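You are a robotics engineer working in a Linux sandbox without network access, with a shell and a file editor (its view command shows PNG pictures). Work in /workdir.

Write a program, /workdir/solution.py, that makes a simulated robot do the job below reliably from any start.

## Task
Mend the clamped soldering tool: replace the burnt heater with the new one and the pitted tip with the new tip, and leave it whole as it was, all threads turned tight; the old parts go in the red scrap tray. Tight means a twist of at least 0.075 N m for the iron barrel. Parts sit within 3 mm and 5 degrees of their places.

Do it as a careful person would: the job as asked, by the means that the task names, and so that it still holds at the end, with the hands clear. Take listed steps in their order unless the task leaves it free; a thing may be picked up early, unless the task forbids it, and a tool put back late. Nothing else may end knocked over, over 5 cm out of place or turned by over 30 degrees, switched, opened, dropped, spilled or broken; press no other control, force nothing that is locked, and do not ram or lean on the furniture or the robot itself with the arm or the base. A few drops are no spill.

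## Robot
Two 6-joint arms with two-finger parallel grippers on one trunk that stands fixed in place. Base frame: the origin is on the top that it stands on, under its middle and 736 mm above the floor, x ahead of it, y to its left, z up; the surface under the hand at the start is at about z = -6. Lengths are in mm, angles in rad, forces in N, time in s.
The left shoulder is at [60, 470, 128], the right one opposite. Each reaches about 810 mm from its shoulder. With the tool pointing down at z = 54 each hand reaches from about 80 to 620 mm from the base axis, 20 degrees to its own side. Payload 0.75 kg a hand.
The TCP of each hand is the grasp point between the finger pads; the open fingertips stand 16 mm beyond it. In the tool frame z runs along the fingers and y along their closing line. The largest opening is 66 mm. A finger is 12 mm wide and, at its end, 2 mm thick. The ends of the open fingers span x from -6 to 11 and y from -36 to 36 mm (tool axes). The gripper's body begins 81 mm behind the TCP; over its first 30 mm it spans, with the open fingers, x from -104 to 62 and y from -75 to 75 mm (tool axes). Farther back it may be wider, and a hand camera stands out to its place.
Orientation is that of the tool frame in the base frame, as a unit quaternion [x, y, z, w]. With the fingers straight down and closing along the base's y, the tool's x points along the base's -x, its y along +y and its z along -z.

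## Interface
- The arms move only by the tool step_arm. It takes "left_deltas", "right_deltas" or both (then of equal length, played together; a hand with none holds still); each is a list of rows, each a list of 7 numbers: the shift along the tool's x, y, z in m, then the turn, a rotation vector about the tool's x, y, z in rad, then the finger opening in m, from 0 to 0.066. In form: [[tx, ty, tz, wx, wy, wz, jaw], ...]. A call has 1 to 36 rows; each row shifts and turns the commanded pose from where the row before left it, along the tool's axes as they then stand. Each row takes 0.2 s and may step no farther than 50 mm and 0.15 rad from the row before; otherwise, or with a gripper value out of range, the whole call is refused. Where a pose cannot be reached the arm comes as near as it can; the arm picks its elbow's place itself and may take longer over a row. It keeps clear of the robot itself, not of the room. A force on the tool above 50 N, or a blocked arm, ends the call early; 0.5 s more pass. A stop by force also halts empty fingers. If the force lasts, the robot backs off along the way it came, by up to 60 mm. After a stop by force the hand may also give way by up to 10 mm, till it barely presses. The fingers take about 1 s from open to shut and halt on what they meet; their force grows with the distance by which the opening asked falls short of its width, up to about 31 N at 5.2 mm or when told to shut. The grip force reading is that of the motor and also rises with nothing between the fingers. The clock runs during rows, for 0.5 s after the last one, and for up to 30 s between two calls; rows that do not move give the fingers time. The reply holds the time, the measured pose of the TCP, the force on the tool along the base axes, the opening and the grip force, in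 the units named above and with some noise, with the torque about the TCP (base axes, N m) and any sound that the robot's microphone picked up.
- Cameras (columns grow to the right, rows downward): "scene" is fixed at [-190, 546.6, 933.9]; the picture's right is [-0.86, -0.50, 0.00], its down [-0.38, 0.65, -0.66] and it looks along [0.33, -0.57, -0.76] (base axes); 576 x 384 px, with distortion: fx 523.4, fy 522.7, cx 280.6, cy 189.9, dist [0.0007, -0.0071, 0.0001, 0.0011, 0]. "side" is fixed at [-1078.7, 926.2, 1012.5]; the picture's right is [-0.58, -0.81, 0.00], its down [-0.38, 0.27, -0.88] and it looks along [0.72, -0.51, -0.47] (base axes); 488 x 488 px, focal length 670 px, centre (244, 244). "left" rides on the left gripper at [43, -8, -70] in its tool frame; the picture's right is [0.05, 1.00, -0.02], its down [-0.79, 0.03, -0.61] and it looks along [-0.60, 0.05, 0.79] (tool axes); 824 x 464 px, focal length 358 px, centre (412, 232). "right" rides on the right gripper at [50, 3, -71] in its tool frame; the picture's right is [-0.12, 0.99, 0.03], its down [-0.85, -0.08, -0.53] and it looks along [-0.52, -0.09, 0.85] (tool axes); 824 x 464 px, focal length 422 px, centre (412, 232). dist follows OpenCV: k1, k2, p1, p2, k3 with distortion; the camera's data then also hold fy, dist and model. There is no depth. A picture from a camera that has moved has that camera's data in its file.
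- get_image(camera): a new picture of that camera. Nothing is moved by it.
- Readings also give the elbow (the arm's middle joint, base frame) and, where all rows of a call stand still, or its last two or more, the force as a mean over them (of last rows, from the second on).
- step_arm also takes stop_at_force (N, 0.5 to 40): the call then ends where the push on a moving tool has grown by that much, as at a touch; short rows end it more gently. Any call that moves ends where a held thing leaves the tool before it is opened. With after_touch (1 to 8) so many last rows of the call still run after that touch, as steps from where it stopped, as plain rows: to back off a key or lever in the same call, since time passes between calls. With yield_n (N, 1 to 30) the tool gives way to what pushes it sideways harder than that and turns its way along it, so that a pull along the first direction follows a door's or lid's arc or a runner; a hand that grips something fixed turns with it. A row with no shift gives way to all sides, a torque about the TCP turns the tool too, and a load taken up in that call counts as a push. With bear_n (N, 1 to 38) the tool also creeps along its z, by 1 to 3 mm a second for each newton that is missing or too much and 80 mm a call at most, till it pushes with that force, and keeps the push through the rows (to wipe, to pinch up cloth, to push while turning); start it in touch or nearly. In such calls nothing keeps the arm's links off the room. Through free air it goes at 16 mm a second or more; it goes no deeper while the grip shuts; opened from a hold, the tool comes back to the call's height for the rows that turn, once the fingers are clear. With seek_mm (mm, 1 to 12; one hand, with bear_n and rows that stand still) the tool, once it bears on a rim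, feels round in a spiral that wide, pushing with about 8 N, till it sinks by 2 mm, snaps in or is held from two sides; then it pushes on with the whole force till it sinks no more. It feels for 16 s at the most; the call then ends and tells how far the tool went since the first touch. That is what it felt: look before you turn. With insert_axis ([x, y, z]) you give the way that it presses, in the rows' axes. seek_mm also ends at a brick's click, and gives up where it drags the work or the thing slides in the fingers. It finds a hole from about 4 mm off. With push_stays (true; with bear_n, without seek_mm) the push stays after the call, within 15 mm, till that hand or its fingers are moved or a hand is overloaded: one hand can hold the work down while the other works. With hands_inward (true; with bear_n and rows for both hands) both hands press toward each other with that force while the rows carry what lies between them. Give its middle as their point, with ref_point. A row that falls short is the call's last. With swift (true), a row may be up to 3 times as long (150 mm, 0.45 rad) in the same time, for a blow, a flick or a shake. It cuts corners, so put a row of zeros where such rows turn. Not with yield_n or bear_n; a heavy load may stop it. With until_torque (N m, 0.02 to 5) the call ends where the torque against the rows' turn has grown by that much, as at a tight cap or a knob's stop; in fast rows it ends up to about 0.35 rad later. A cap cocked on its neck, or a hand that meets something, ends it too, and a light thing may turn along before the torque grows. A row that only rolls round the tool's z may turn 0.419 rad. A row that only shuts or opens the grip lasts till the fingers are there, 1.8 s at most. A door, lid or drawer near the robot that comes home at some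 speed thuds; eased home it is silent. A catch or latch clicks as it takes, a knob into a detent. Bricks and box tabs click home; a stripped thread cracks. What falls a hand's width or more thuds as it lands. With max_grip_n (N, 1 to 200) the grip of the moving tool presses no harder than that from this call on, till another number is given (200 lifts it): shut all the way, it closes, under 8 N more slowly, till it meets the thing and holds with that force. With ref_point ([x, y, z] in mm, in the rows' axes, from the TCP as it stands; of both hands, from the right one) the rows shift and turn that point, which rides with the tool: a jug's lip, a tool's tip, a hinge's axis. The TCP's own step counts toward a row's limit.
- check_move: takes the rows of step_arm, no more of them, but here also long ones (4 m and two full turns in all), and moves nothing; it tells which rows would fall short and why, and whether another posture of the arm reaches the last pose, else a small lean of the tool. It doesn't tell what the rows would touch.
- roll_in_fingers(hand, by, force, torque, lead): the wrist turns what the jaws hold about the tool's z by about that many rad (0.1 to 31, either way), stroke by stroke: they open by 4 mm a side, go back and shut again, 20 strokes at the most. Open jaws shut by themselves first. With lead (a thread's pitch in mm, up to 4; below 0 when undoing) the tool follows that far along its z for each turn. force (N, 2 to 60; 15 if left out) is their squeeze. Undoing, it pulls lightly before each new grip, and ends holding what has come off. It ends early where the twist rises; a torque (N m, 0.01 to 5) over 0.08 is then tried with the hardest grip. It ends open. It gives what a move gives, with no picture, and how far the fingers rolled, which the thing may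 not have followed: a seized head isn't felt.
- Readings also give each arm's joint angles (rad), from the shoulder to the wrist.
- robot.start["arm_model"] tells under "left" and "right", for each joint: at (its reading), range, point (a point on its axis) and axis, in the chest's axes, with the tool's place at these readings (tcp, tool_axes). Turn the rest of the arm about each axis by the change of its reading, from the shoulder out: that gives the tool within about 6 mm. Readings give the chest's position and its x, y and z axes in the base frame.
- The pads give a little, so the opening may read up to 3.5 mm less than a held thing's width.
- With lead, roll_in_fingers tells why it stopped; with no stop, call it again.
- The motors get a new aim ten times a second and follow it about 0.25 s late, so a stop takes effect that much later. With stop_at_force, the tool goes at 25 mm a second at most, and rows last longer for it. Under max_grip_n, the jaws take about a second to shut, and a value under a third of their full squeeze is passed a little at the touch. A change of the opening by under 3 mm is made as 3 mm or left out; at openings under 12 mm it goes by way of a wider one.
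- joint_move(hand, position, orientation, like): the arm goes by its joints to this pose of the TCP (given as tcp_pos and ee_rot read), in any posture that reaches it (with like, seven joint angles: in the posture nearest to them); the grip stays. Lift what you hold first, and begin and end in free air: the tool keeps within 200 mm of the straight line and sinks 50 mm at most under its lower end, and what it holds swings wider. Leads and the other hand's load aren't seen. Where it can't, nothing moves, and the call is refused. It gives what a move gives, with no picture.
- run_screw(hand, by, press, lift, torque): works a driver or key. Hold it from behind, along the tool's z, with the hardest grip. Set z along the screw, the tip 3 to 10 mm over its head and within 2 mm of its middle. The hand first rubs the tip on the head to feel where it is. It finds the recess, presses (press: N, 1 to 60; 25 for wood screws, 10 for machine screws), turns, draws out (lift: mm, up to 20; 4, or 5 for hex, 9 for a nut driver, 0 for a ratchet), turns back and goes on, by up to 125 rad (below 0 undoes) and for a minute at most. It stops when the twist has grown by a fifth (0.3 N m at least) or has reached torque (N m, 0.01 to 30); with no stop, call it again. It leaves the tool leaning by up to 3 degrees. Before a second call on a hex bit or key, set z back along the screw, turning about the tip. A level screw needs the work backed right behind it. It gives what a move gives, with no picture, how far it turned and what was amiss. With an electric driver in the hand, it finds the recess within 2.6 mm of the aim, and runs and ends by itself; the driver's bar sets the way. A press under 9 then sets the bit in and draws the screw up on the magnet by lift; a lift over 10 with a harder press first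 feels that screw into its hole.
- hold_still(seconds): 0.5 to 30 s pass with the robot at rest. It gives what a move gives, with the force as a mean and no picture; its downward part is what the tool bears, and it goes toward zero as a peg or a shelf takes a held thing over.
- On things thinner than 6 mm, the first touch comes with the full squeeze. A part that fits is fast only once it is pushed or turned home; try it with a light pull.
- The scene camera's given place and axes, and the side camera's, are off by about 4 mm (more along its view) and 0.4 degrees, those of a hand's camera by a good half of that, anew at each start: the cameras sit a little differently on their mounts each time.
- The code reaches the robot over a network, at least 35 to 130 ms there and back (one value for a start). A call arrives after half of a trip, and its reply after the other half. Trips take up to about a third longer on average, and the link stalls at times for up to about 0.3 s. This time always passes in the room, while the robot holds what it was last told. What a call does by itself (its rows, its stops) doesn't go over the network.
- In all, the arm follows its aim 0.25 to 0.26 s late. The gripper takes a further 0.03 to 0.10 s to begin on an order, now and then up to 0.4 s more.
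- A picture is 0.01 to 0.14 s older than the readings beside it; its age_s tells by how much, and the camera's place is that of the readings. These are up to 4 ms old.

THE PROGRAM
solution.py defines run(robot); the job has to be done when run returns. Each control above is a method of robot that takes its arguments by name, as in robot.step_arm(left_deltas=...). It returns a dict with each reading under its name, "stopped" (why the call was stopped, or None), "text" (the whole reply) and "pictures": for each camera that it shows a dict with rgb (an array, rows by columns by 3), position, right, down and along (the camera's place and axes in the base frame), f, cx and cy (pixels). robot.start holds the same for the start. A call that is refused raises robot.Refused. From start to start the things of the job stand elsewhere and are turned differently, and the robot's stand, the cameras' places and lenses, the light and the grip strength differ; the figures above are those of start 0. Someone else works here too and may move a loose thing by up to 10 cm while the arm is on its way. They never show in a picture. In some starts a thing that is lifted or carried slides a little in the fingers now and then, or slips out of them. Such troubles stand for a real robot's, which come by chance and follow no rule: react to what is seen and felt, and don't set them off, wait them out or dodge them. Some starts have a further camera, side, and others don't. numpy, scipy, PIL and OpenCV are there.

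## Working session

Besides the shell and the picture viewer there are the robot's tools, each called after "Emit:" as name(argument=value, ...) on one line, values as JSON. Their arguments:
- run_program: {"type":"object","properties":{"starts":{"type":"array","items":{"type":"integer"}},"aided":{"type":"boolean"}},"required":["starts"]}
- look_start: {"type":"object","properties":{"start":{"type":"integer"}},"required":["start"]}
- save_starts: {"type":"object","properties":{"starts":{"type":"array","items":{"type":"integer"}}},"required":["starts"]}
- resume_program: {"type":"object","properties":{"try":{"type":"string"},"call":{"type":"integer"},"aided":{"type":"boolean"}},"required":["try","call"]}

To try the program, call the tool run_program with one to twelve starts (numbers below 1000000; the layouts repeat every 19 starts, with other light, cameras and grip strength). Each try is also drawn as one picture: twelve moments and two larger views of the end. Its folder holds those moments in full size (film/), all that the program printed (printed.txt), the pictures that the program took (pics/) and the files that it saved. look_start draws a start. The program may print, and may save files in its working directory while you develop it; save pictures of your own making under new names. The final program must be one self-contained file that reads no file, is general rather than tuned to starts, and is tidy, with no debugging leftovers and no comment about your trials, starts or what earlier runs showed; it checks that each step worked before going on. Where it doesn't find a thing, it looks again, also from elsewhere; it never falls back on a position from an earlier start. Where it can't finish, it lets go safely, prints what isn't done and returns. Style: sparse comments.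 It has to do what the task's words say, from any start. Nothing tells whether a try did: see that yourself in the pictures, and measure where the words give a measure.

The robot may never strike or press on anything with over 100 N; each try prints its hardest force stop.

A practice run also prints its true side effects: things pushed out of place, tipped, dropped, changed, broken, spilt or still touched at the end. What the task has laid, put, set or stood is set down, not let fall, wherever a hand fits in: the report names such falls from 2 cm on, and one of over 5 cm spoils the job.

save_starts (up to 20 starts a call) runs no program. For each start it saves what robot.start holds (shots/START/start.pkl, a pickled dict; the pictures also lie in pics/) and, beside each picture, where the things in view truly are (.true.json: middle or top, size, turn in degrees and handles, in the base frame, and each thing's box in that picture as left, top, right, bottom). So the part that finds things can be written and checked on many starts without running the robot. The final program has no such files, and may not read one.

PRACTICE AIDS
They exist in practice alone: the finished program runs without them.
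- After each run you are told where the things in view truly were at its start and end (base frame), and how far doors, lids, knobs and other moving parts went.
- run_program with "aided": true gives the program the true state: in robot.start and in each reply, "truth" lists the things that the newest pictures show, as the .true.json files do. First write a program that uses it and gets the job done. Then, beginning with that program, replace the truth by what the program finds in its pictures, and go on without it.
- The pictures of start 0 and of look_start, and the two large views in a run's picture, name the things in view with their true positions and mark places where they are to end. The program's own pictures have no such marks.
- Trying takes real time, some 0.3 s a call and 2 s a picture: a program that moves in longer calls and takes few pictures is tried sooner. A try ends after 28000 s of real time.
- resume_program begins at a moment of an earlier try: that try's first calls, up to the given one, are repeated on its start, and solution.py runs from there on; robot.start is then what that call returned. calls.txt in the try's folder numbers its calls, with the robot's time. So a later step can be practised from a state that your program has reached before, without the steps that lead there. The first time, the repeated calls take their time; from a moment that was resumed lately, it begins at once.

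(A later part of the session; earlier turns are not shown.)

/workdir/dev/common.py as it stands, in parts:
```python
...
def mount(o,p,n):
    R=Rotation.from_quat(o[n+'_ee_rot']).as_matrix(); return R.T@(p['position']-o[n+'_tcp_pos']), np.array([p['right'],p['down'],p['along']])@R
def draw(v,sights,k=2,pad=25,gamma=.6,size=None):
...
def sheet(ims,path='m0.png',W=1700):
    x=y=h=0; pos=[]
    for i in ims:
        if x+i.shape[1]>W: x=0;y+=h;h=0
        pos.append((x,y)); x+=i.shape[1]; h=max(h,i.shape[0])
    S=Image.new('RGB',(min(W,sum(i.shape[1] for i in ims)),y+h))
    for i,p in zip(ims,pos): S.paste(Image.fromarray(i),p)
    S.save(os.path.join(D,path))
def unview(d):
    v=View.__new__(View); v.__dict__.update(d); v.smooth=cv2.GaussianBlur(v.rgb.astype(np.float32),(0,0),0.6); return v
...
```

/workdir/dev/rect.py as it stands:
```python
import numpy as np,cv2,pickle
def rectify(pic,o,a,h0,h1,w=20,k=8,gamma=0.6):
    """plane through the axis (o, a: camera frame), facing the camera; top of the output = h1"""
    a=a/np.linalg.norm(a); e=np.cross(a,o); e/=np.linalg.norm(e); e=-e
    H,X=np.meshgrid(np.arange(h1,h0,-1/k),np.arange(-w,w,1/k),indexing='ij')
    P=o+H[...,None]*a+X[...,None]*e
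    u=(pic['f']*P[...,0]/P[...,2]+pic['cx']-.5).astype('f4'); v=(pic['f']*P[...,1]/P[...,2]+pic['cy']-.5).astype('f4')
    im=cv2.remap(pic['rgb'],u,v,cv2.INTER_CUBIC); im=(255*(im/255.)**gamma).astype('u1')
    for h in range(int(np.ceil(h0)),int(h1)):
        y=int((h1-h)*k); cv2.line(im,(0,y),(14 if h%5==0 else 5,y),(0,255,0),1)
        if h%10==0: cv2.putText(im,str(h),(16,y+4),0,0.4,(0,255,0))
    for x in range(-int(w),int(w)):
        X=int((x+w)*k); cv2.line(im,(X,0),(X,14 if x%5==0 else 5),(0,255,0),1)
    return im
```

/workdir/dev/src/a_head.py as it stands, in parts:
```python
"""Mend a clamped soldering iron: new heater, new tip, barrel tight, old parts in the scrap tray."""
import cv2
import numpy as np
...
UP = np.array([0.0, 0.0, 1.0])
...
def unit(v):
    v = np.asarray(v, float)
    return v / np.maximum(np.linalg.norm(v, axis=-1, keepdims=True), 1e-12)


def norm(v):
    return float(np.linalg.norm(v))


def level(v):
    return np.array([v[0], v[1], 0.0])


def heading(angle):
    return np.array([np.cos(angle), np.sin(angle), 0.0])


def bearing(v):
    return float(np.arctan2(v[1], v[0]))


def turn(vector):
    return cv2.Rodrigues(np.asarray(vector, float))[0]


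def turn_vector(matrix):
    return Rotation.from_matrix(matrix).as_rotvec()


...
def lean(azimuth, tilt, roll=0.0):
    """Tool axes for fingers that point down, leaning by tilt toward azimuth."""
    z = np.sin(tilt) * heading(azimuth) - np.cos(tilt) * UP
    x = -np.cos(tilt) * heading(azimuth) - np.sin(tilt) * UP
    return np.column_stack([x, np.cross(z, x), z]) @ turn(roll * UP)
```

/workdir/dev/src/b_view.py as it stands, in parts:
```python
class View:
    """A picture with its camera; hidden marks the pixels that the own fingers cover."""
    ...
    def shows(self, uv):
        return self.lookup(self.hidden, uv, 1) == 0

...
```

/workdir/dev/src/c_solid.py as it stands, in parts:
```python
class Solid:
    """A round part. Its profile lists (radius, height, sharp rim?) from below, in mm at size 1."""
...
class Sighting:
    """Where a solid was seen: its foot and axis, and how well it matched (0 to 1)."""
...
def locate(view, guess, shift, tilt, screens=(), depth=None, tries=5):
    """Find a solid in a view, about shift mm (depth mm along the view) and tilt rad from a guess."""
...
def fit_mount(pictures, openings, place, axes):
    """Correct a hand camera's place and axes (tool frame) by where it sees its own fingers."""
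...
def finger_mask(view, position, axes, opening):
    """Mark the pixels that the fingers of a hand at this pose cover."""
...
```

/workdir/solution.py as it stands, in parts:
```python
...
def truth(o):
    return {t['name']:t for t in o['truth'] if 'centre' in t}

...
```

```bash
cd /workdir/dev; cat > src/d_parts.py <<'E'
GRIP = [(11.25, -44, 0), (11.25, -23, 0), (10.06, -22.9, 0), (10.27, -12.7, 0), (12.92, -5.7, 0), (12.92, 0, 1)]
BARREL = [(12.81, 0, 1), (12.81, 23.35, 0), (11.19, 28.0, 1), (5.3, 28.0, 1), (5.3, 76.5, 0), (4.06, 79, 1)]
POINT = [(2.81, 79, 1), (2.71, 81.5, 0), (0.44, 94.4, 1)]
WHOLE = Solid(GRIP + [(12.81, 0, 0)] + BARREL[1:] + POINT)
SHOULDER_HEIGHT = 150.0


E
cat > src/e_world.py <<'E'
class World:
    """A Kalman filter over the arms' reading errors, the parts' size and the things' places."""

    def __init__(self):
        self.x, self.cov, self.slots = np.zeros(0), np.zeros((0, 0)), {}

    def put(self, name, value, spread):
        value = np.atleast_1d(value)
        if name not in self.slots:
            self.slots[name] = slice(len(self.x), len(self.x) + len(value))
            self.x, self.cov = np.r_[self.x, value], np.pad(self.cov, (0, len(value)))
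        slot = self.slots[name]
        self.x[slot], self.cov[slot], self.cov[:, slot] = value, 0, 0
        self.blur(name, spread)

    def blur(self, name, spread):
        slot = self.slots[name]
        self.cov[slot, slot] += np.eye(slot.stop - slot.start) * np.square(spread)

    def __getitem__(self, name):
        return self.x[self.slots[name]].copy()

    @property
    def size(self):
        return float(self["size"][0])

    def slopes(self, function):
        x, columns = self.x, []
        value = function()
        for step in np.eye(len(x)) * 1e-5:
            self.x = x + step
            columns.append((function() - value) / 1e-5)
        self.x = x
        return value, np.column_stack(columns)

    def spread(self, function):
        slopes = self.slopes(function)[1]
        return np.sqrt(np.diag(slopes @ self.cov @ slopes.T))

    def learn(self, misfit, noise):
        """Move the estimates so that misfit() comes within its noise of zero."""
        prior = self.x
        for _ in range(3):
            value, slopes = self.slopes(misfit)
            gain = self.cov @ slopes.T @ np.linalg.inv(slopes @ self.cov @ slopes.T + np.diag(np.square(noise)))
            self.x = prior - gain @ (value + slopes @ (prior - self.x))
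        self.cov = self.cov - gain @ slopes @ self.cov
        self.cov = (self.cov + self.cov.T) / 2


class Chain:
    """The six turning joints of an arm."""

    JOINTS = [0, 1, 3, 4, 5, 6]

    def __init__(self, model, chest):
        self.at, self.limits, self.points, axes = (np.array(model[k], float)[self.JOINTS]
                                                   for k in ("at", "range", "point", "axis"))
        self.axes, self.points, self.tcp = unit(axes), self.points + chest, np.array(model["tcp"]) + chest
        self.tool = Rotation.from_matrix(np.array(model["tool_axes"]).T).as_matrix()

    def links(self, q):
        spin, shift, points, axes = np.eye(3), np.zeros(3), [], []
        for point, axis, angle in zip(self.points, self.axes, q - self.at):
            points.append(spin @ point + shift)
            axes.append(spin @ axis)
            spin = spin @ turn(axis * angle)
            shift = points[-1] - spin @ point
        return spin @ self.tcp + shift, spin @ self.tool, np.array(points), np.array(axes)

    def pose(self, q):
        return self.links(q)[:2]

    def jacobian(self, q, point=np.zeros(3)):
        position, tool, points, axes = self.links(q)
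        return np.vstack([np.cross(axes, position + tool @ point - points).T, axes.T])

    def solve(self, position, tool, q):
        """Joint angles near q for a pose, and by how many mm they miss it."""
        weights = np.repeat([1.0, 200.0], 3)
        for _ in range(40):
            now, axes, points, spins = self.links(q)
            error = np.r_[position - now, cv2.Rodrigues(tool @ axes.T)[0][:, 0]] * weights
            if norm(error) < 0.01:
                break
            jacobian = np.vstack([np.cross(spins, now - points).T, spins.T]) * weights[:, None]
            step = np.linalg.solve(jacobian.T @ jacobian + 4 * np.eye(6), jacobian.T @ error)
            q = np.clip(q + step * min(1.0, 0.4 / np.abs(step).max()), *self.limits.T)
        return q, norm(error)


E
cat > src/f_arm.py <<'E'
class Arm:
    """One arm, steered by its joints so that their friction can be made up for."""

    FRICTION = np.array([0.0028, 0.0175, 0.0062, 0.0035, 0.0065, 0.003])

    def __init__(self, robot, name, world):
        self.robot, self.name, self.world = robot, name, world
        start = robot.start
        self.chain = Chain(start["arm_model"][name], np.array(start["chest position"]))
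        self.base = level(self.chain.points[0])
        world.put(name + " joints", np.zeros(6), np.radians([1.0, 0.8, 0.8, 2.5, 1.8, 2.5]))
        world.put(name + " shift", [0, 0, -2.0], 2.5)
        self.read(start)
        self.aim, self.aimed = self.chain.pose(self.q), self.q
        self.jaw = 66.0
        self.slack, self.friction, self.way = np.zeros(6), self.FRICTION.copy(), np.zeros(6)
        camera = View(start["pictures"][name])
        position, tool = self.aim
        self.told_mount = self.mount = (camera.place - position) @ tool, camera.axes @ tool

    def read(self, reply):
        self.reply = reply
        self.opening = reply[self.name + "_opening"]
        self.wrench = np.r_[reply[self.name + "_ft_force"], reply[self.name + "_ft_torque"]]
        self.q = self.chain.solve(np.array(reply[self.name + "_tcp_pos"]),
                                  Rotation.from_quat(reply[self.name + "_ee_rot"]).as_matrix(),
                                  np.array(reply[self.name + "_joint angles"])[Chain.JOINTS])[0]

    def pose(self, q=None):
        """Where the tool truly is, as far as is known."""
        position, tool = self.chain.pose((self.q if q is None else q) + self.world[self.name + " joints"])
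        return position + self.world[self.name + " shift"], tool

    def solve(self, position, tool, q=None):
        offsets = self.world[self.name + " joints"]
        q, miss = self.chain.solve(position - self.world[self.name + " shift"], tool,
                                   (self.q if q is None else q) + offsets)
        return q - offsets, miss

    def call(self, method, **options):
        before = self.q
        self.read(getattr(self.robot, method)(**options))
        travel = np.abs(self.q - before)
        self.world.blur(self.name + " joints", np.minimum(travel, 0.002) + 0.004 * travel)
        self.world.blur(self.name + " shift", 0.1 + min(2.5 * norm(travel), 1.5))
        return self.reply["stopped"]

    def command(self, aims, rest=1, **options):
        """Send the motors through these joint angles, one row each."""
        rows, poses = [], []
        position, tool = self.aim
        for q in aims:
            goal, axes = self.chain.pose(q)
            shift, spin = goal - position, turn_vector(tool.T @ axes)
            parts = int(max(norm(shift) / 49, norm(spin) / 0.148)) + 1
            for _ in range(parts):
                rows.append([*(shift @ tool / 1000 / parts), *(spin / parts), self.jaw / 1000])
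                tool = tool @ turn(spin / parts)
            position = goal
        rows += [[0.0] * 6 + [self.jaw / 1000]] * rest
        if len(aims):
            self.aim, self.aimed = (position, axes), aims[-1]
        for i in range(0, len(rows), 36):
            if self.call("step_arm", **{self.name + "_deltas": np.array(rows[i:i + 36]).tolist()}, **options):
                self.resync()
                break
        return self.reply["stopped"]

    def resync(self):
        self.aim, self.aimed, self.slack, self.way = self.chain.pose(self.q), self.q, np.zeros(6), np.zeros(6)

    def follow(self, path, learn=True, **options):
        """Go through joint angles, with each aim ahead of its joint by that joint's friction."""
        way, last, aims = np.zeros(6), self.q, []
        turned = self.q.copy()
        for q in path:
            now = np.where(np.abs(q - last) > 2e-4, np.sign(q - last), way)
            turned = np.where(now != way, last, turned)
            way, last = now, np.where(np.abs(q - last) > 2e-4, q, last)
            aims.append(q + self.slack + way * self.friction)
        stopped = self.command(aims, **options)
        if learn and not stopped:
            moved = (self.q - turned) * way > 0.002
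            short = (path[-1] - self.q) * moved
            reversed_ = moved & (way == -self.way)
            self.friction = np.clip(self.friction + 0.25 * short * way * reversed_,
                                    0.4 * self.FRICTION, 2.5 * self.FRICTION)
            self.slack += short * np.where(reversed_, 0.35, 0.6)
            self.way = np.where(moved, way, self.way)
        return stopped

    def line(self, position, tool, pace):
        start, axes = self.pose()
        spin = turn_vector(tool @ axes.T)
        count = int(max(norm(position - start), 200 * norm(spin)) / pace) + 1
        path = [self.q]
        for t in np.arange(1, count + 1) / count:
            path.append(self.solve(start + t * (position - start), turn(t * spin) @ axes, path[-1])[0])
        return path[1:]

    def move(self, position, tool, pace=25.0, **options):
        return self.follow(self.line(position, tool, pace), **options)

    def settle(self, position, tool, within=1.0, tries=6):
        for _ in range(tries):
            if norm(self.pose()[0] - position) < within:
                break
            self.follow([self.solve(position, tool)[0]])

    def grip(self, jaw, **options):
        self.jaw = float(jaw)
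        self.command([], rest=2, **options)

    def look(self):
        picture = self.robot.get_image(camera=self.name)["pictures"][self.name]
        view = View(picture)
        tool = Rotation.from_matrix(view.axes.T @ self.told_mount[1]).as_matrix()
        self.q = self.chain.solve(view.place - tool @ self.told_mount[0], tool, self.q)[0]
        view.place, view.axes = self.camera()
        finger_mask(view, *self.pose(), self.opening)
        return view

    def camera(self):
        position, tool = self.pose()
        return position + tool @ self.mount[0], self.mount[1] @ tool.T

    def calibrate(self):
        pictures, openings = [], []
        for jaw in (30, 66):
            self.grip(jaw)
            pictures.append(self.robot.get_image(camera=self.name)["pictures"][self.name])
            openings.append(self.opening)
        *self.mount, match = fit_mount(pictures, openings, *self.told_mount)
        return match

    def sight(self, name, solid, view=None, least=0.45):
        """Find an upright solid that stands at the named place, and learn from where it shows."""
        world, view = self.world, view or self.look()

        def in_camera():
            place, axes = self.camera()
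            return np.r_[axes @ (world[name] + UP * solid.middle * world.size - place) / world.size, axes @ UP]

        spread = world.spread(in_camera)
        seen = locate(view, Sighting(solid, world[name], UP, world.size),
                      1.2 * spread[:3].max() + 1.5, 1.2 * spread[3:].max() + 0.01)
        note("sight", self.name, name, round(seen.match, 2), seen.at(solid.middle) - world[name] - UP * solid.middle * world.size, np.degrees(seen.axis[:2]), spread[:3], world.size, view=view, seen=[seen])  # dev
        if seen.match < least:
            return None
        middle, axis = view.axes @ (seen.at(solid.middle) - view.place) / seen.size, view.axes @ seen.axis
        across = unit(np.cross(middle, axis))
        frame = np.array([across, np.cross(across, unit(middle)), unit(middle)])

        def misfit():
            now = in_camera()
            return np.r_[frame @ (now[:3] - middle), np.array([across, np.cross(axis, across)]) @ (now[3:] - axis)]

        slender = norm(middle) / np.ptp(solid.sides[:, 1])
        world.learn(misfit, [0.1 + 0.001 * norm(middle), 0.2 + 0.002 * norm(middle), 0.005 * norm(middle) * slender,
                             0.002 * slender, 0.015 * slender])
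        view.place, view.axes = self.camera()
        return seen


E
cat > devlib.py <<'E'
import pickle as _pk, time as _time, os as _os
np.set_printoptions(precision=2, suppress=True, linewidth=220)
_DEV = {'n': 0, 'calls': 0, 't': 0.0, 'on': False}
def note(*a, view=None, seen=()):
    if not _DEV['on']: return
    tag = ''
    if view is not None:
        _DEV['n'] += 1; tag = ' [v%d]' % _DEV['n']; _os.makedirs('v', exist_ok=True)
        d = {k: v for k, v in view.__dict__.items() if k not in ('smooth', '_edges', 'rgb', 'hidden')}
        d['rgb'] = cv2.imencode('.png', view.rgb)[1]; d['hidden'] = cv2.imencode('.png', view.hidden)[1]
        _pk.dump((d, [(s.solid.__dict__, s.foot, s.axis, s.size, s.match) for s in seen if s is not None], [str(x) for x in a]), open('v/%d.pkl' % _DEV['n'], 'wb'))
    with open('log.txt', 'a') as f:
        print('#%d %.0fs' % (_DEV['calls'], _DEV['t']), *[round(float(x), 3) if isinstance(x, (float, np.floating)) else x for x in a], tag, file=f)
class Spy:
    def __init__(s, robot):
        s._r = robot; s.start = robot.start; s.Refused = robot.Refused; s.truth = {}; s.arms = {}; _DEV['on'] = True; s._take(robot.start)
    def _take(s, o):
        for t in o.get('truth') or []:
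            if 'centre' in t: s.truth[t['name']] = t
    def __getattr__(s, k):
        def f(**kw):
            o = getattr(s._r, k)(**kw); _DEV['calls'] += 1; _DEV['t'] = o.get('time_s', _DEV['t']); s._take(o)
            extra = [l for l in o['text'].split('\n') if not l.startswith(('left_', 'right_', 'chest', 'time_s', 'taken', 'left joints allow', 'right joints allow', 'every row'))]
            if extra or o['stopped']: note('  >>', k, o['stopped'], extra)
            if k != 'get_image':
                with open('calls.pkl', 'ab') as fh:
                    _pk.dump((_DEV['calls'], k, kw, {a: b for a, b in o.items() if a not in ('pictures', 'truth')}, {n: a.aimed for n, a in s.arms.items()}), fh)
            return o
        return f
    def tell(s, *names):
        note('truth', *[(n, t['centre'], t.get('tilt'), t.get('yaw'), t.get('foot_top_z')) for n, t in s.truth.items() if any(m in n for m in names)])


E
cat > build.sh <<'E'
#!/bin/bash
# build.sh main.py : dev build
cd /workdir/dev; cat src/a_head.py devlib.py $(ls src/[b-y]_*.py) $1 > ../solution.py; python3 -m py_compile ../solution.py
E
chmod +x build.sh
cat >> common.py <<'E'
def note(*a,**k): pass
def loadv(run,i):
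    d,ss,a=pickle.load(open(f'/workdir/runs/{run}/v/{i}.pkl','rb'))
    d['rgb']=cv2.imdecode(d['rgb'],-1); d['hidden']=cv2.imdecode(d['hidden'],-1); d['_edges']=None; out=[]
    for sd,*r in ss:
        S=Solid.__new__(Solid); S.__dict__.update(sd); out.append(Sighting(S,*r))
    return unview(d),out,a
def calls(run):
    out=[]
    with open(f'/workdir/runs/{run}/calls.pkl','rb') as f:
        while True:
            try: out.append(pickle.load(f))
            except EOFError: return out
E
cat > x1.py <<'E'
def run(robot):
    robot = Spy(robot); W = World()
    L, R = Arm(robot, 'left', W), Arm(robot, 'right', W); robot.arms = {'left': L, 'right': R}
    b = robot.truth['iron barrel']
    W.put('size', 0.95, 0.06); W.put('iron', np.array([*b['centre'][:2], b['foot_top_z'][0]]), 4)
    for a in (L, R):
        az = bearing(W['iron'] - a.base)
        a.move(a.base + heading(az) * 300 + UP * 330, lean(az, 0.4))
    for a in (L, R):
        az = bearing(W['iron'] - a.base)
        note('mount', a.calibrate(), a.mount[0] - a.told_mount[0])
        a.sight('iron', WHOLE)
    a = min((L, R), key=lambda a: norm(W['iron'] - a.base)); o = L if a is R else R
    az = bearing(W['iron'] - a.base)
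    for da, back, h, tilt in ((-0.6, 50, 105, 0.5), (0.6, 50, 105, 0.5), (0, 25, 70, 0.45), (0,10,110,0.1), (0, 0, 90, 0), (0,0,50,0)):
        p = W['iron'] - heading(az + da) * back + UP * h
        a.move(p, lean(az + da, tilt)); note('err', a.pose()[0] - p)
        a.sight('iron', WHOLE)
    note(W['iron'], W.size, np.degrees(W[a.name + ' joints']), W[a.name + ' shift']); robot.tell('barrel')
    azo = bearing(W['iron'] - o.base)
    o.move(W['iron'] - heading(azo) * 150 + UP * 40, lean(azo, 0.7)); o.sight('iron', WHOLE)
    T = lean(az, 0); p = W['iron'] + UP * 24
    a.move(p, T, 8); note('err', a.pose()[0] - p); a.settle(p, T); note('err', a.pose()[0] - p)
    a.sight('iron', WHOLE); a.settle(p, T); note('err', a.pose()[0] - p)
    a.grip(0); note('open', a.opening, a.wrench, a.pose()[0] - p)
    o.sight('iron', WHOLE); a.sight('iron', WHOLE)
    for i in range(3):
        a.call('roll_in_fingers', hand=a.name, by=-12, force=30, lead=-1.5); a.resync()
        note('open', a.opening, a.wrench, a.pose()[0] - p, a.q)
        o.sight('iron', WHOLE); robot.tell('barrel')
        if a.opening < 27: break
    a.jaw = 0
    p, T = a.pose()
    a.move(p + UP * 40, T, 5); o.sight('iron', WHOLE, least=2); robot.tell('barrel', 'tip', 'heater')
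    a.move(p + UP * 105, T, 5); o.sight('iron', WHOLE, least=2); robot.tell('barrel', 'tip', 'heater')
    a.move(a.base + heading(az) * 280 + UP * 300, T)
    for back, h, tilt in ((40, 40, 0.9), (20, 70, 0.5), (30, 20, 0.7)):
        o.move(W['iron'] - heading(azo) * back + UP * h, lean(azo, tilt)); o.sight('iron', Solid(GRIP))
    a.look()
E
./build.sh x1.py
```

```text
(no output)
```

Emit:
run_program(starts=[0], aided=true)

```text
start 0: the program ran to its end; ended at 180 s after 61 calls; force stops 6, the hardest at 73 N; side effects: iron barrel is still touched; picture: runs/005_start0/film.png
truly, at the start (base frame, mm): new tip middle [68.0, 155.0, 39.0], turned -178.0 degrees; new heater middle [109.0, 210.0, 42.0], turned -128.0 degrees; iron barrel middle [164.0, -38.0, 183.0], turned -92.0 degrees; red scrap tray top [108.0, -256.0, -2.0], turned -92.0 degrees; unplugged cord middle [247.0, -245.0, -1.0]; red scrap tray middle [108.0, -256.0, 6.0], turned -92.0 degrees; soldering iron leaflet middle [441.0, 190.0, 137.0], turned -76.0 degrees; loose mains plug middle [384.0, -443.0, 2.0], turned -65.0 degrees
truly, at the end (base frame, mm): new tip middle [68.0, 155.0, 39.0], turned -178.0 degrees; new heater middle [109.0, 210.0, 42.0], turned -128.0 degrees; iron barrel middle [164.0, -38.0, 184.0], turned 103.0 degrees; pitted tip middle [164.0, -37.0, 214.0], turned -137.0 degrees; red scrap tray top [108.0, -256.0, -2.0], turned -92.0 degrees; spares block middle [84.0, 192.0, 11.0], turned -128.0 degrees; red scrap tray middle [108.0, -256.0, 6.0], turned -92.0 degrees; unplugged cord middle [247.0, -245.0, -1.0]; soldering iron leaflet middle [441.0, 190.0, 137.0], turned -76.0 degrees
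```

```bash
cd /workdir/dev; cut -c1-400 ../runs/005_start0/log.txt; cat > sv.py <<'E'
from common import *
# sv.py run [WxH] idx...   (idx with f: full picture)
run=sys.argv[1]; size=(330,480); ims=[]
for a in sys.argv[2:]:
    if 'start' in a: run=a; continue
    if 'x' in a: size=tuple(map(int,a.split('x'))); continue
    v,ss,t=loadv(run,a.rstrip('fn'))
    im=draw(v,[] if 'n' in a else ss,k=1,pad=2000) if 'f' in a else draw(v,ss,size=size,pad=40)
    cv2.putText(im,a,(3,14),0,.5,(255,255,0)); ims.append(im)
sheet(ims)
E
```

```text
#6 11s mount 0.918 [-0.3  -1.86 -1.83] 
#7 11s sight left iron 0.77 [-4.54 13.38 -0.63] [ 1.39 -2.54] [23.1  19.19 25.58] 0.95  [v1]
#11 14s mount 0.879 [ 1.54  1.03 -2.48] 
#12 14s sight right iron 0.8 [-13.92   3.97   8.  ] [ 2.  -1.2] [20.52 16.63 11.58] 0.975  [v2]
#13 17s err [ 2.06  1.78 -6.63] 
#14 17s sight right iron 0.79 [-1.62 -1.92 -3.5 ] [0.42 0.18] [4.5  4.28 4.02] 0.98  [v3]
#15 21s err [ 0.64 -1.2  -1.07] 
#16 21s sight right iron 0.77 [3.74 1.05 1.87] [-0.24 -0.44] [4.16 3.   2.57] 0.986  [v4]
#17 23s err [ 1.5   0.07 -0.88] 
#18 23s sight right iron 0.81 [-0.57 -0.85 -0.58] [0.06 0.06] [2.44 2.45 2.03] 0.993  [v5]
#19 25s err [-0.26 -0.68 -2.1 ] 
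#20 25s sight right iron 0.79 [0.1  0.37 1.69] [-0.26 -0.29] [1.82 2.87 2.39] 0.994  [v6]
#21 26s err [ 0.93 -0.24  0.22] 
#22 26s sight right iron 0.74 [-0.21  0.03  0.28] [-0.14 -0.22] [1.07 1.36 1.54] 0.995  [v7]
#23 28s err [-0.34  1.36 -3.43] 
#24 28s sight right iron 0.69 [-0.    0.23 -1.46] [ 0.01 -0.21] [1.17 1.38 1.38] 0.995  [v8]
#24 28s [164.54 -40.25 143.1 ] 0.997 [ 0.26  0.   -0.05 -2.52  1.51  0.24] [ 0.38  1.26 -1.81] 
#24 28s truth ('iron barrel', [164.0, -38.0, 183.0], 0, -92.0, [144.0, 223.0]) 
#26 30s sight left iron 0.73 [3.27 4.14 2.56] [-0.05  0.34] [5.04 4.44 4.04] 0.997  [v9]
#27 32s err [ 0.61  0.59 -1.3 ] 
#33 38s err [ 0.02  0.2  -1.58] 
#34 38s sight right iron 0.76 [ 0.17 -0.16  0.19] [0.09 0.53] [1.36 2.18 1.47] 0.998  [v10]
#40 45s err [ 0.09 -0.33 -1.41] 
#41 46s open 24.3 [ 0.1  -0.8   0.    0.2   0.27  0.03] [ 0.48  1.18 -1.63] 
#42 46s sight left iron 0.65 [-0.13  0.72  0.19] [0.02 0.3 ] [0.33 0.66 1.76] 0.998  [v11]
#43 46s sight right iron 0.78 [-0.19 -0.   -0.1 ] [-0.01  0.19] [1.59 1.36 0.83] 0.998  [v12]
#44 121s   >> roll_in_fingers None ['fingers rolled: -2.653', 'strokes: 4'] 
#44 121s open 65.9 [ 0.6   2.    2.7  -0.19  0.06  0.  ] [  0.99   2.81 -12.55] [ 1.33  0.3   1.41  0.03  1.4  -3.05] 
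#45 121s sight left iron 0.65 [-0.32  0.93  0.79] [ 0.09 -0.11] [0.23 0.47 1.3 ] 0.998  [v13]
#45 121s truth ('iron barrel', [164.0, -38.0, 184.0], 0, 59.0, [145.0, 223.0]) 
#46 154s   >> roll_in_fingers it turns too hard, or the strokes slip, at about 1.36 N m ['fingers rolled: -0.122', 'strokes: 2', 'stopped: it turns too hard, or the strokes slip, at about 1.36 N m'] 
#46 154s open 65.6 [-1.1  -2.9  -1.    0.09 -0.04  0.01] [ 0.07  3.17 -9.97] [ 1.33  0.3   1.41  0.03  1.41 -0.09] 
#47 154s sight left iron 0.69 [ 0.01 -0.23  0.41] [ 0.02 -0.05] [0.19 0.38 1.08] 0.998  [v14]
#47 154s truth ('iron barrel', [164.0, -38.0, 184.0], 0, 59.0, [145.0, 223.0]) 
#48 168s   >> roll_in_fingers it turns too hard, or the strokes slip, at about 1.30 N m ['fingers rolled: -0.017', 'strokes: 2', 'stopped: it turns too hard, or the strokes slip, at about 1.30 N m'] 
#48 168s open 41.6 [-0.3  -2.3  -0.7   0.08 -0.02  0.02] [  0.14   3.53 -10.11] [ 1.33  0.3   1.41  0.04  1.4  -0.13] 
#49 168s sight left iron 0.7 [-0.3   0.99  0.43] [-0.    0.01] [0.17 0.33 0.95] 0.998  [v15]
#49 168s truth ('iron barrel', [164.0, -38.0, 184.0], 0, 59.0, [145.0, 223.0]) 
#50 170s   >> step_arm stopped in row 7 (right hand): the force on the tool passed its limit at 50 N (the readings are from after the stop); the commanded pose is now the measured one ['stops so far: 1, the hardest at 50 N', 'stopped in row 7 (right hand): the force on the tool passed its limit at 50 N (the readings are from after the stop); the commanded pose is now the measured one'] 
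#51 170s sight left iron 0.63 [-0.46  1.79  0.48] [-0.11 -0.03] [0.15 0.3  0.85] 0.998  [v16]
#51 170s truth ('new tip', [68.0, 155.0, 39.0], 0, -178.0, [15.0, 63.0]) ('new heater', [109.0, 210.0, 42.0], 0, -128.0, [6.0, 78.0]) ('iron barrel', [164.0, -38.0, 184.0], 0, 63.0, [145.0, 223.0]) ('pitted tip', [164.0, -37.0, 214.0], 0, -137.0, [190.0, 238.0]) 
#52 174s   >> step_arm stopped in row 11 (right hand): the force on the tool passed its limit at 50 N (the readings are from after the stop); the commanded pose is now the measured one ['stops so far: 2, the hardest at 50 N', 'stopped in row 11 (right hand): the force on the tool passed its limit at 50 N (the readings are from after the stop); the commanded pose is now the measured one'] 
#53 174s sight left iron 0.67 [-0.07  0.33  0.28] [ 0.09 -0.11] [0.15 0.3  0.85] 0.998  [v17]
#53 174s truth ('new tip', [68.0, 155.0, 39.0], 0, -178.0, [15.0, 63.0]) ('new heater', [109.0, 210.0, 42.0], 0, -128.0, [6.0, 78.0]) ('iron barrel', [164.0, -38.0, 184.0], 0, 70.0, [145.0, 224.0]) ('pitted tip', [164.0, -37.0, 214.0], 0, -137.0, [190.0, 238.0]) 
#54 175s   >> step_arm stopped in row 3 (right hand): the force on the tool passed its limit at 50 N (the readings are from after the stop); the commanded pose is now the measured one ['stops so far: 3, the hardest at 50 N', 'stopped in row 3 (right hand): the force on the tool passed its limit at 50 N (the readings are from after the stop); the commanded pose is now the measured one'] 
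#55 177s   >> step_arm stopped in row 6 (right hand): the force on the tool passed its limit at 54 N (the readings are from after the stop) (hand on the other arm); the commanded pose is now the measured one ['stops so far: 4, the hardest at 54 N', 'stopped in row 6 (right hand): the force on the tool passed its limit at 54 N (the readings are from after the stop) (hand on the other arm); the comm
#56 177s sight left iron 0.6 [-1.15  0.24 -0.57] [ 0.1 -0. ] [1.83 2.62 1.92] 0.998  [v18]
#57 178s   >> step_arm stopped in row 3 (left hand): the force on the tool passed its limit at 62 N (the readings are from after the stop) (hand on the other arm); the commanded pose is now the measured one ['left hand out of reach, approached as far as the arm can: row 2 (row 2: the arm would meet the other arm; short by 9.0 mm and 0.087 rad)', 'stops so far: 5, the hardest at 62 N', 'stopped in 
#58 178s sight left iron 0.63 [-0.1   0.8   0.63] [0.05 0.27] [0.77 1.86 1.69] 0.998  [v19]
#59 179s   >> step_arm stopped in row 3 (left hand): the force on the tool passed its limit at 73 N (the readings are from after the stop) (hand on the other arm); the commanded pose is now the measured one ['left hand out of reach, approached as far as the arm can: row 2 (row 2: the arm would meet the other arm; short by 11.0 mm and 0.035 rad)', 'stops so far: 6, the hardest at 73 N', 'stopped in
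#60 179s sight left iron 0.63 [-0.28  1.04  0.54] [0.05 0.06] [0.98 1.77 1.56] 0.998  [v20]
```

```bash
cd /workdir/dev; cat > t7.py <<'E'
from common import *
run=sys.argv[1]; n=sys.argv[2]; last=int(sys.argv[3]); s=int(run.split('start')[1])
d=pickle.load(open(f'../shots/{s}/start.pkl','rb')); K=Chain(d['arm_model'][n],np.array(d['chest position']))
X=[];Y=[];E=[]
for i,k,kw,o,aim in calls(run):
    if i>last or n+'_deltas' not in kw: continue
    qr=np.array(o[n+'_joint angles'])[Chain.JOINTS]
    q=K.solve(np.array(o[n+'_tcp_pos']),Rotation.from_quat(o[n+'_ee_rot']).as_matrix(),qr)[0]
    J=K.jacobian(q); tau=-J.T@np.r_[np.array(o.get(n+'_mean force',o[n+'_ft_force']))/1000,o[n+'_ft_torque']]
    X.append(aim[n]-q);Y.append(tau);E.append(q-qr)
    if len(sys.argv)>4: print(i,(aim[n]-q)*1000,tau)
X=np.array(X);Y=np.array(Y); print(np.mean(E,0)*1000,np.std(E,0)*1000)
for j in range(6):
    c=np.polyfit(X[:,j],Y[:,j],1); print(j,c,np.std(Y[:,j]-np.polyval(c,X[:,j])).round(3),np.std(Y[:,j]).round(3))
E
python3 t7.py 005_start0 right 40 v
```

```text
2 [-11.42 -16.58  13.27  12.12  -9.83 -14.09] [ 0.05  0.03  2.12 -0.02  1.3  -0.05]
8 [-10.17 -14.1    9.92   8.88  -6.24 -14.81] [-0.1  -0.04  1.76 -0.07  1.13 -0.04]
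10 [ -7.69 -14.47  10.31   6.12  -6.6   -3.69] [-0.11 -0.27  0.86 -0.09  0.84 -0.05]
13 [-1.7   1.34 -2.56  4.49 -7.76 -1.41] [ 0.64 -0.53 -2.46 -0.19 -1.65 -0.01]
15 [-6.1  11.11 -9.28  8.55  8.56 -5.88] [-0.47 -0.4  -2.12  0.29 -1.11 -0.  ]
17 [-0.57 10.06  2.02  5.8  -0.19  2.33] [ 0.3   1.01  0.91  0.04  0.02 -0.03]
19 [ -1.34   8.23 -11.07   8.04   6.4    0.04] [ 0.19 -0.8  -2.76  0.14 -1.66  0.03]
21 [ 0.89  6.03 -4.35  4.12  1.26  4.79] [ 0.09 -1.2  -3.11  0.08 -1.81 -0.  ]
23 [ -3.04 -33.49  15.56   8.43 -14.67  -0.1 ] [ 0.07 -0.33  2.72 -0.08  2.18  0.02]
27 [ -6.49 -23.16  13.     7.63  -9.97  -4.78] [-0.32  0.64  2.76 -0.2   1.64 -0.01]
28 [ -1.14 -24.91   8.39   3.7   -0.37  -4.42] [-0.12 -0.22  1.28 -0.11  1.29  0.01]
29 [ -1.87 -23.62   2.24   8.04  -8.15  -4.11] [ 0.11 -0.64 -0.03 -0.01  0.13 -0.04]
30 [ -1.47 -23.73   3.69   8.72   6.52  -0.08] [0.18 0.63 2.95 0.11 2.03 0.04]
31 [ -2.12 -23.86  -4.66   7.7   -1.07  -1.05] [ 0.13 -1.19 -0.06  0.01  0.37 -0.01]
32 [ -4.48 -23.27  -6.41   9.28  -2.32  -5.24] [-0.29 -1.27  0.13 -0.13  0.56  0.04]
33 [ -2.21 -23.34  -3.25   8.43   0.4   -7.49] [ 0.22 -1.41 -1.17  0.13 -0.    0.  ]
35 [ -6.16 -22.53  -2.69   7.38   2.64  -8.55] [ 0.02 -1.37 -1.55  0.03 -0.3   0.  ]
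36 [ -2.02 -22.71   6.9    6.9    2.59  -7.23] [ 0.32  0.08  2.47  0.    1.95 -0.07]
37 [ -5.58 -22.81   1.98   6.96  -5.04  -5.85] [ 0.09 -1.06 -0.76  0.1   0.15 -0.03]
38 [ -1.84 -22.98   2.23   4.85 -13.34  -5.75] [ 0.25 -1.18 -0.77  0.06 -0.12  0.02]
39 [ -3.39 -22.68   2.09   4.47 -10.74  -6.03] [-0.27 -0.69 -0.29 -0.11 -0.06  0.02]
40 [ -1.08 -23.02   2.61   4.48 -12.51  -4.9 ] [ 0.03 -1.35 -0.91 -0.03 -0.14 -0.02]
[ 0.21  0.19  0.14 -0.17 -0.21  0.05] [0.88 0.64 1.23 0.96 1.   1.03]
0 [36.04  0.18] 0.217 0.244
1 [ 8.99 -0.39] 0.685 0.695
2 [207.86  -0.38] 1.05 1.836
3 [11.92 -0.09] 0.112 0.115
4 [-41.94   0.15] 1.117 1.152
5 [2.25 0.  ] 0.027 0.029
```

```bash
cd /workdir/dev; python3 - <<'E'
s=open('src/f_arm.py').read()
a=s.index("    def settle("); b=s.index("    def grip(")
s=s[:a]+'''    def settle(self, position, tool, within=(0.8, 1.5, 0.015), point=np.zeros(3), tries=8):
        """Nudge single joints until a point of the tool is within (sideways, upward, turned) of its goal."""
        weights = 1 / np.array([within[0], within[0], within[1], within[2], within[2], 3 * within[2]])
        urge = np.zeros(6)
        for attempt in range(tries + 1):
            now, axes = self.pose()
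            error = weights * np.r_[position - now - axes @ point, turn_vector(tool @ axes.T)]
            if norm(error) < 1 or attempt == tries:
                note("settle", self.name, attempt, error / weights * [1, 1, 1, 57, 57, 57])  # dev
                return norm(error) < 1
            jacobian = self.chain.jacobian(self.q, point) * weights[:, None]
            choices = []
            for used in itertools.product((False, True), repeat=6):
                used, step = np.array(used), np.zeros(6)
                if used.any():
                    step[used] = np.linalg.lstsq(jacobian[:, used], error, rcond=None)[0]
                    jump = np.sign(step) * np.maximum(np.abs(step), self.JUMP)
                    scatter = jacobian[:, used] * 0.5 * self.JUMP[used]
                    choices.append((norm(error - jacobian @ jump) ** 2 + norm(scatter) ** 2, step))
            step = min(choices, key=lambda choice: choice[0])[1]
            way, before = np.sign(step), self.q
            urge = np.where(urge * way > 0, urge, 0)
            self.command([before + step + self.slack + way * self.friction + urge])
            moved = (self.q - before) * way > 0.0012
            self.slack += np.where(moved, 0.4 * (before + step + urge - self.q), 0)
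            urge = np.where(moved, 0, 1.3 * urge + 0.5 * way * self.JUMP)

    def roll(self, angle, pace=0.4, **options):
        """Turn about the tool's z by the last joint alone."""
        count = int(abs(angle) / pace) + 1
        self.aim = self.aim[0], self.aim[1] @ turn(UP * angle)
        self.aimed = self.aimed + np.eye(6)[5] * angle * np.sign(self.chain.axes[5] @ self.chain.tool[:, 2])
        rows = [[0.0] * 5 + [float(angle / count), self.jaw / 1000]] * count
        if self.call("step_arm", **{self.name + "_deltas": rows}, **options):
            self.resync()
        return self.reply["stopped"]

'''+s[b:]
s=s.replace("0.0065, 0.003])\n","0.0065, 0.003])\n    JUMP = np.array([0.0015, 0.006, 0.004, 0.004, 0.0045, 0.004])\n")
open('src/f_arm.py','w').write(s)
s=open('src/a_head.py').read().replace("import cv2","import itertools\n\nimport cv2")
open('src/a_head.py','w').write(s)
s=open('x1.py').read()
s=s[:s.index("    for i in range(3):")].replace("UP * 24","UP * 29")+'''
    a.grip(40); a.roll(1.5)
    for i in range(14):
        a.grip(0); st = a.roll(-3.0); note('stroke', i, a.opening, a.wrench, a.pose()[0] - p)
        if st: return
        z = a.pose()[0][2]; aimed = a.aimed
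        a.move(a.pose()[0] + UP * 7, a.pose()[1], 3, learn=False); note('tug', a.pose()[0][2] - z, a.wrench)
        o.sight('iron', Solid(GRIP)); robot.tell('barrel')
        if a.pose()[0][2] - z > 5: break
        a.command([aimed]); a.grip(40); a.roll(3.0); a.settle(p, T @ turn(UP * 1.5), (1.2, 3, 0.02))
    else: return
    p, T = a.pose()
    if a.move(p + UP * 35, T, 4): return
    o.sight('iron', Solid(GRIP)); robot.tell('barrel', 'tip', 'heater')
    if a.move(p + UP * 98, T, 5): return
    o.sight('iron', Solid(GRIP)); robot.tell('barrel', 'tip', 'heater')
    a.sight('iron', Solid(GRIP), least=2)
    a.move(a.base + heading(az) * 250 + UP * 300, T)
    for back, h, tilt in ((40, 40, 0.9), (20, 70, 0.5), (30, 20, 0.7)):
        o.move(W['iron'] - heading(azo) * back + UP * h, lean(azo, tilt)); o.sight('iron', Solid(GRIP))
'''
open('x1.py','w').write(s)
E
./build.sh x1.py
```

```text
(no output)
```

Emit:
run_program(starts=[0], aided=true)

```text
start 0: the program ran to its end; ended at 122 s after 99 calls; force stops 0; side effects: iron barrel is still touched; picture: runs/006_start0/film.png
truly, at the start (base frame, mm): new tip middle [68.0, 155.0, 39.0], turned -178.0 degrees; new heater middle [109.0, 210.0, 42.0], turned -128.0 degrees; iron barrel middle [164.0, -38.0, 183.0], turned -92.0 degrees; red scrap tray top [108.0, -256.0, -2.0], turned -92.0 degrees; unplugged cord middle [247.0, -245.0, -1.0]; red scrap tray middle [108.0, -256.0, 6.0], turned -92.0 degrees; soldering iron leaflet middle [441.0, 190.0, 137.0], turned -76.0 degrees; loose mains plug middle [384.0, -443.0, 2.0], turned -65.0 degrees
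truly, at the end (base frame, mm): new tip middle [68.0, 155.0, 39.0], turned -178.0 degrees; new heater middle [109.0, 210.0, 42.0], turned -128.0 degrees; iron barrel middle [118.0, -228.0, 313.0], turned -140.0 degrees; burnt heater middle [164.0, -38.0, 181.0], turned -92.0 degrees; pitted tip middle [164.0, -38.0, 214.0], turned -92.0 degrees; red scrap tray top [108.0, -256.0, -2.0], turned -92.0 degrees; spares block middle [84.0, 192.0, 11.0], turned -128.0 degrees; red scrap tray middle [108.0, -256.0, 6.0], turned -92.0 degrees; unplugged cord middle [247.0, -245.0, -1.0]; soldering iron leaflet middle [441.0, 190.0, 137.0], turned -76.0 degrees; loose mains plug middle [384.0, -443.0, 2.0], turned -65.0 degrees
```

```bash
cd /workdir/dev; tail -n +19 ../runs/006_start0/log.txt | cut -c1-330 | grep -v "sight left" ; grep sight ../runs/006_start0/log.txt | tail -7
```

```text
#27 32s err [ 0.17  0.45 -1.37] 
#32 38s settle right 5 [-0.08 -0.05 -0.05  0.44 -0.22 -0.22] 
#32 38s err [0.08 0.05 0.05] 
#33 38s sight right iron 0.75 [ 0.09  0.32 -0.19] [0.12 0.53] [1.24 2.12 1.61] 0.997  [v10]
#33 38s settle right 0 [ 0.   -0.32 -0.05  0.26 -0.01 -0.26] 
#33 38s err [-0.    0.32  0.05] 
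#34 40s open 24.3 [-1.8  -2.    0.   -0.16 -0.01 -0.06] [0.43 0.75 1.69] 
#36 40s sight right iron 0.76 [ 0.18  0.06 -0.26] [0.   0.01] [1.   0.89 0.5 ] 0.998  [v12]
#40 47s stroke 0 24.3 [-2.1  -6.4   6.6   0.28  0.   -0.02] [-0.09  0.52  4.32] 
#41 48s tug 0.346 [ -2.1   -7.8  -23.6    0.45  -0.02  -0.02] 
#42 48s truth ('iron barrel', [164.0, -38.0, 184.0], 0, 80.0, [145.0, 224.0]) 
#51 59s settle right 6 [-0.31 -0.11 -0.73  0.53 -0.01  0.06] 
#53 62s stroke 1 24.6 [ 2.   11.8   9.7  -0.01 -0.05  0.  ] [-0.58  0.63  1.51] 
#54 64s tug 0.225 [ -1.3   -4.2  -26.6    0.52  -0.08   0.03] 
#55 64s truth ('iron barrel', [164.0, -38.0, 185.0], 0, -107.0, [145.0, 224.0]) 
#59 70s settle right 1 [-0.38 -0.09  0.72  0.29 -0.22  0.04] 
#61 73s stroke 2 24.3 [-1.8  -4.5   3.9   0.37 -0.06 -0.06] [-0.5   0.61 -0.11] 
#62 74s tug 0.345 [ -1.7   -5.5  -26.2    0.55  -0.03   0.01] 
#63 74s truth ('iron barrel', [164.0, -38.0, 186.0], 0, 64.0, [146.0, 225.0]) 
#68 81s settle right 2 [-0.69  0.12  1.12  0.18 -0.1   0.15] 
#70 85s stroke 3 24.0 [-0.1   4.5   1.2   0.19  0.02 -0.01] [-0.51  0.49  0.42] 
#71 86s tug 0.272 [ -2.2   -7.3  -25.5    0.52   0.03   0.06] 
#72 86s truth ('iron barrel', [164.0, -38.0, 186.0], 0, -124.0, [147.0, 226.0]) 
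#76 92s settle right 1 [-0.7   0.21  0.01 -0.03  0.15  0.15] 
#78 96s stroke 4 24.3 [ 0.1   0.4   3.9   0.23 -0.02 -0.02] [-0.58  0.41  0.87] 
#79 97s tug 0.246 [ -0.5   -1.2  -26.5    0.31   0.09   0.  ] 
#80 97s truth ('iron barrel', [164.0, -38.0, 187.0], 0, 48.0, [148.0, 227.0]) 
#83 102s settle right 0 [ 0.38 -0.59 -1.09 -0.14  0.15 -0.65] 
#85 105s stroke 5 24.3 [ 1.2   2.4   4.6  -0.13  0.02  0.  ] [0.22 0.3  1.81] 
#86 107s tug 8.095 [ 2.3   8.9   0.6  -0.25  0.13  0.01] 
#87 107s truth ('iron barrel', [164.0, -37.0, 196.0], 0, -140.0, [157.0, 235.0]) 
#89 110s truth ('new tip', [68.0, 155.0, 39.0], 0, -178.0, [15.0, 63.0]) ('new heater', [109.0, 210.0, 42.0], 0, -128.0, [6.0, 78.0]) ('iron barrel', [164.0, -38.0, 232.0], 0, -140.0, [193.0, 272.0]) ('pitted tip', [164.0, -38.0, 214.0], 0, -92.0, [190.0, 238.0]) ('burnt heater', [164.0, -38.0, 181.0], 0, -92.0, [145.0, 217.0]) 
#91 113s truth ('new tip', [68.0, 155.0, 39.0], 0, -178.0, [15.0, 63.0]) ('new heater', [109.0, 210.0, 42.0], 0, -128.0, [6.0, 78.0]) ('iron barrel', [164.0, -37.0, 294.0], 0, -141.0, [254.0, 333.0]) ('pitted tip', [164.0, -38.0, 214.0], 0, -92.0, [190.0, 238.0]) ('burnt heater', [164.0, -38.0, 181.0], 0, -92.0, [145.0, 217.0]) 
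#92 113s sight right iron 0.66 [0.81 0.6  4.97] [ 0.2 -0.4] [8.04 7.65 7.59] 0.998  [v21]
#87 107s sight left iron 0.61 [ 0.43 -1.37 -0.57] [0.05 0.6 ] [0.13 0.28 1.14] 0.998  [v18]
#89 110s sight left iron 0.69 [ 0.42 -1.56 -0.9 ] [0.06 0.05] [0.12 0.26 1.12] 0.998  [v19]
#91 113s sight left iron 0.69 [ 0.46 -1.8  -1.01] [ 0.09 -0.22] [0.12 0.25 1.1 ] 0.998  [v20]
#92 113s sight right iron 0.66 [0.81 0.6  4.97] [ 0.2 -0.4] [8.04 7.65 7.59] 0.998  [v21]
#95 118s sight left iron 0.73 [-1.41  1.83  0.89] [-0.15  0.69] [1.92 2.81 2.09] 0.998  [v22]
#97 120s sight left iron 0.66 [-1.41  2.28  2.29] [-0.24  0.53] [2.18 3.22 3.05] 0.996  [v23]
#99 121s sight left iron 0.72 [0.19 0.76 0.17] [-0.16  0.7 ] [1.79 3.13 2.4 ] 0.995  [v24]
```

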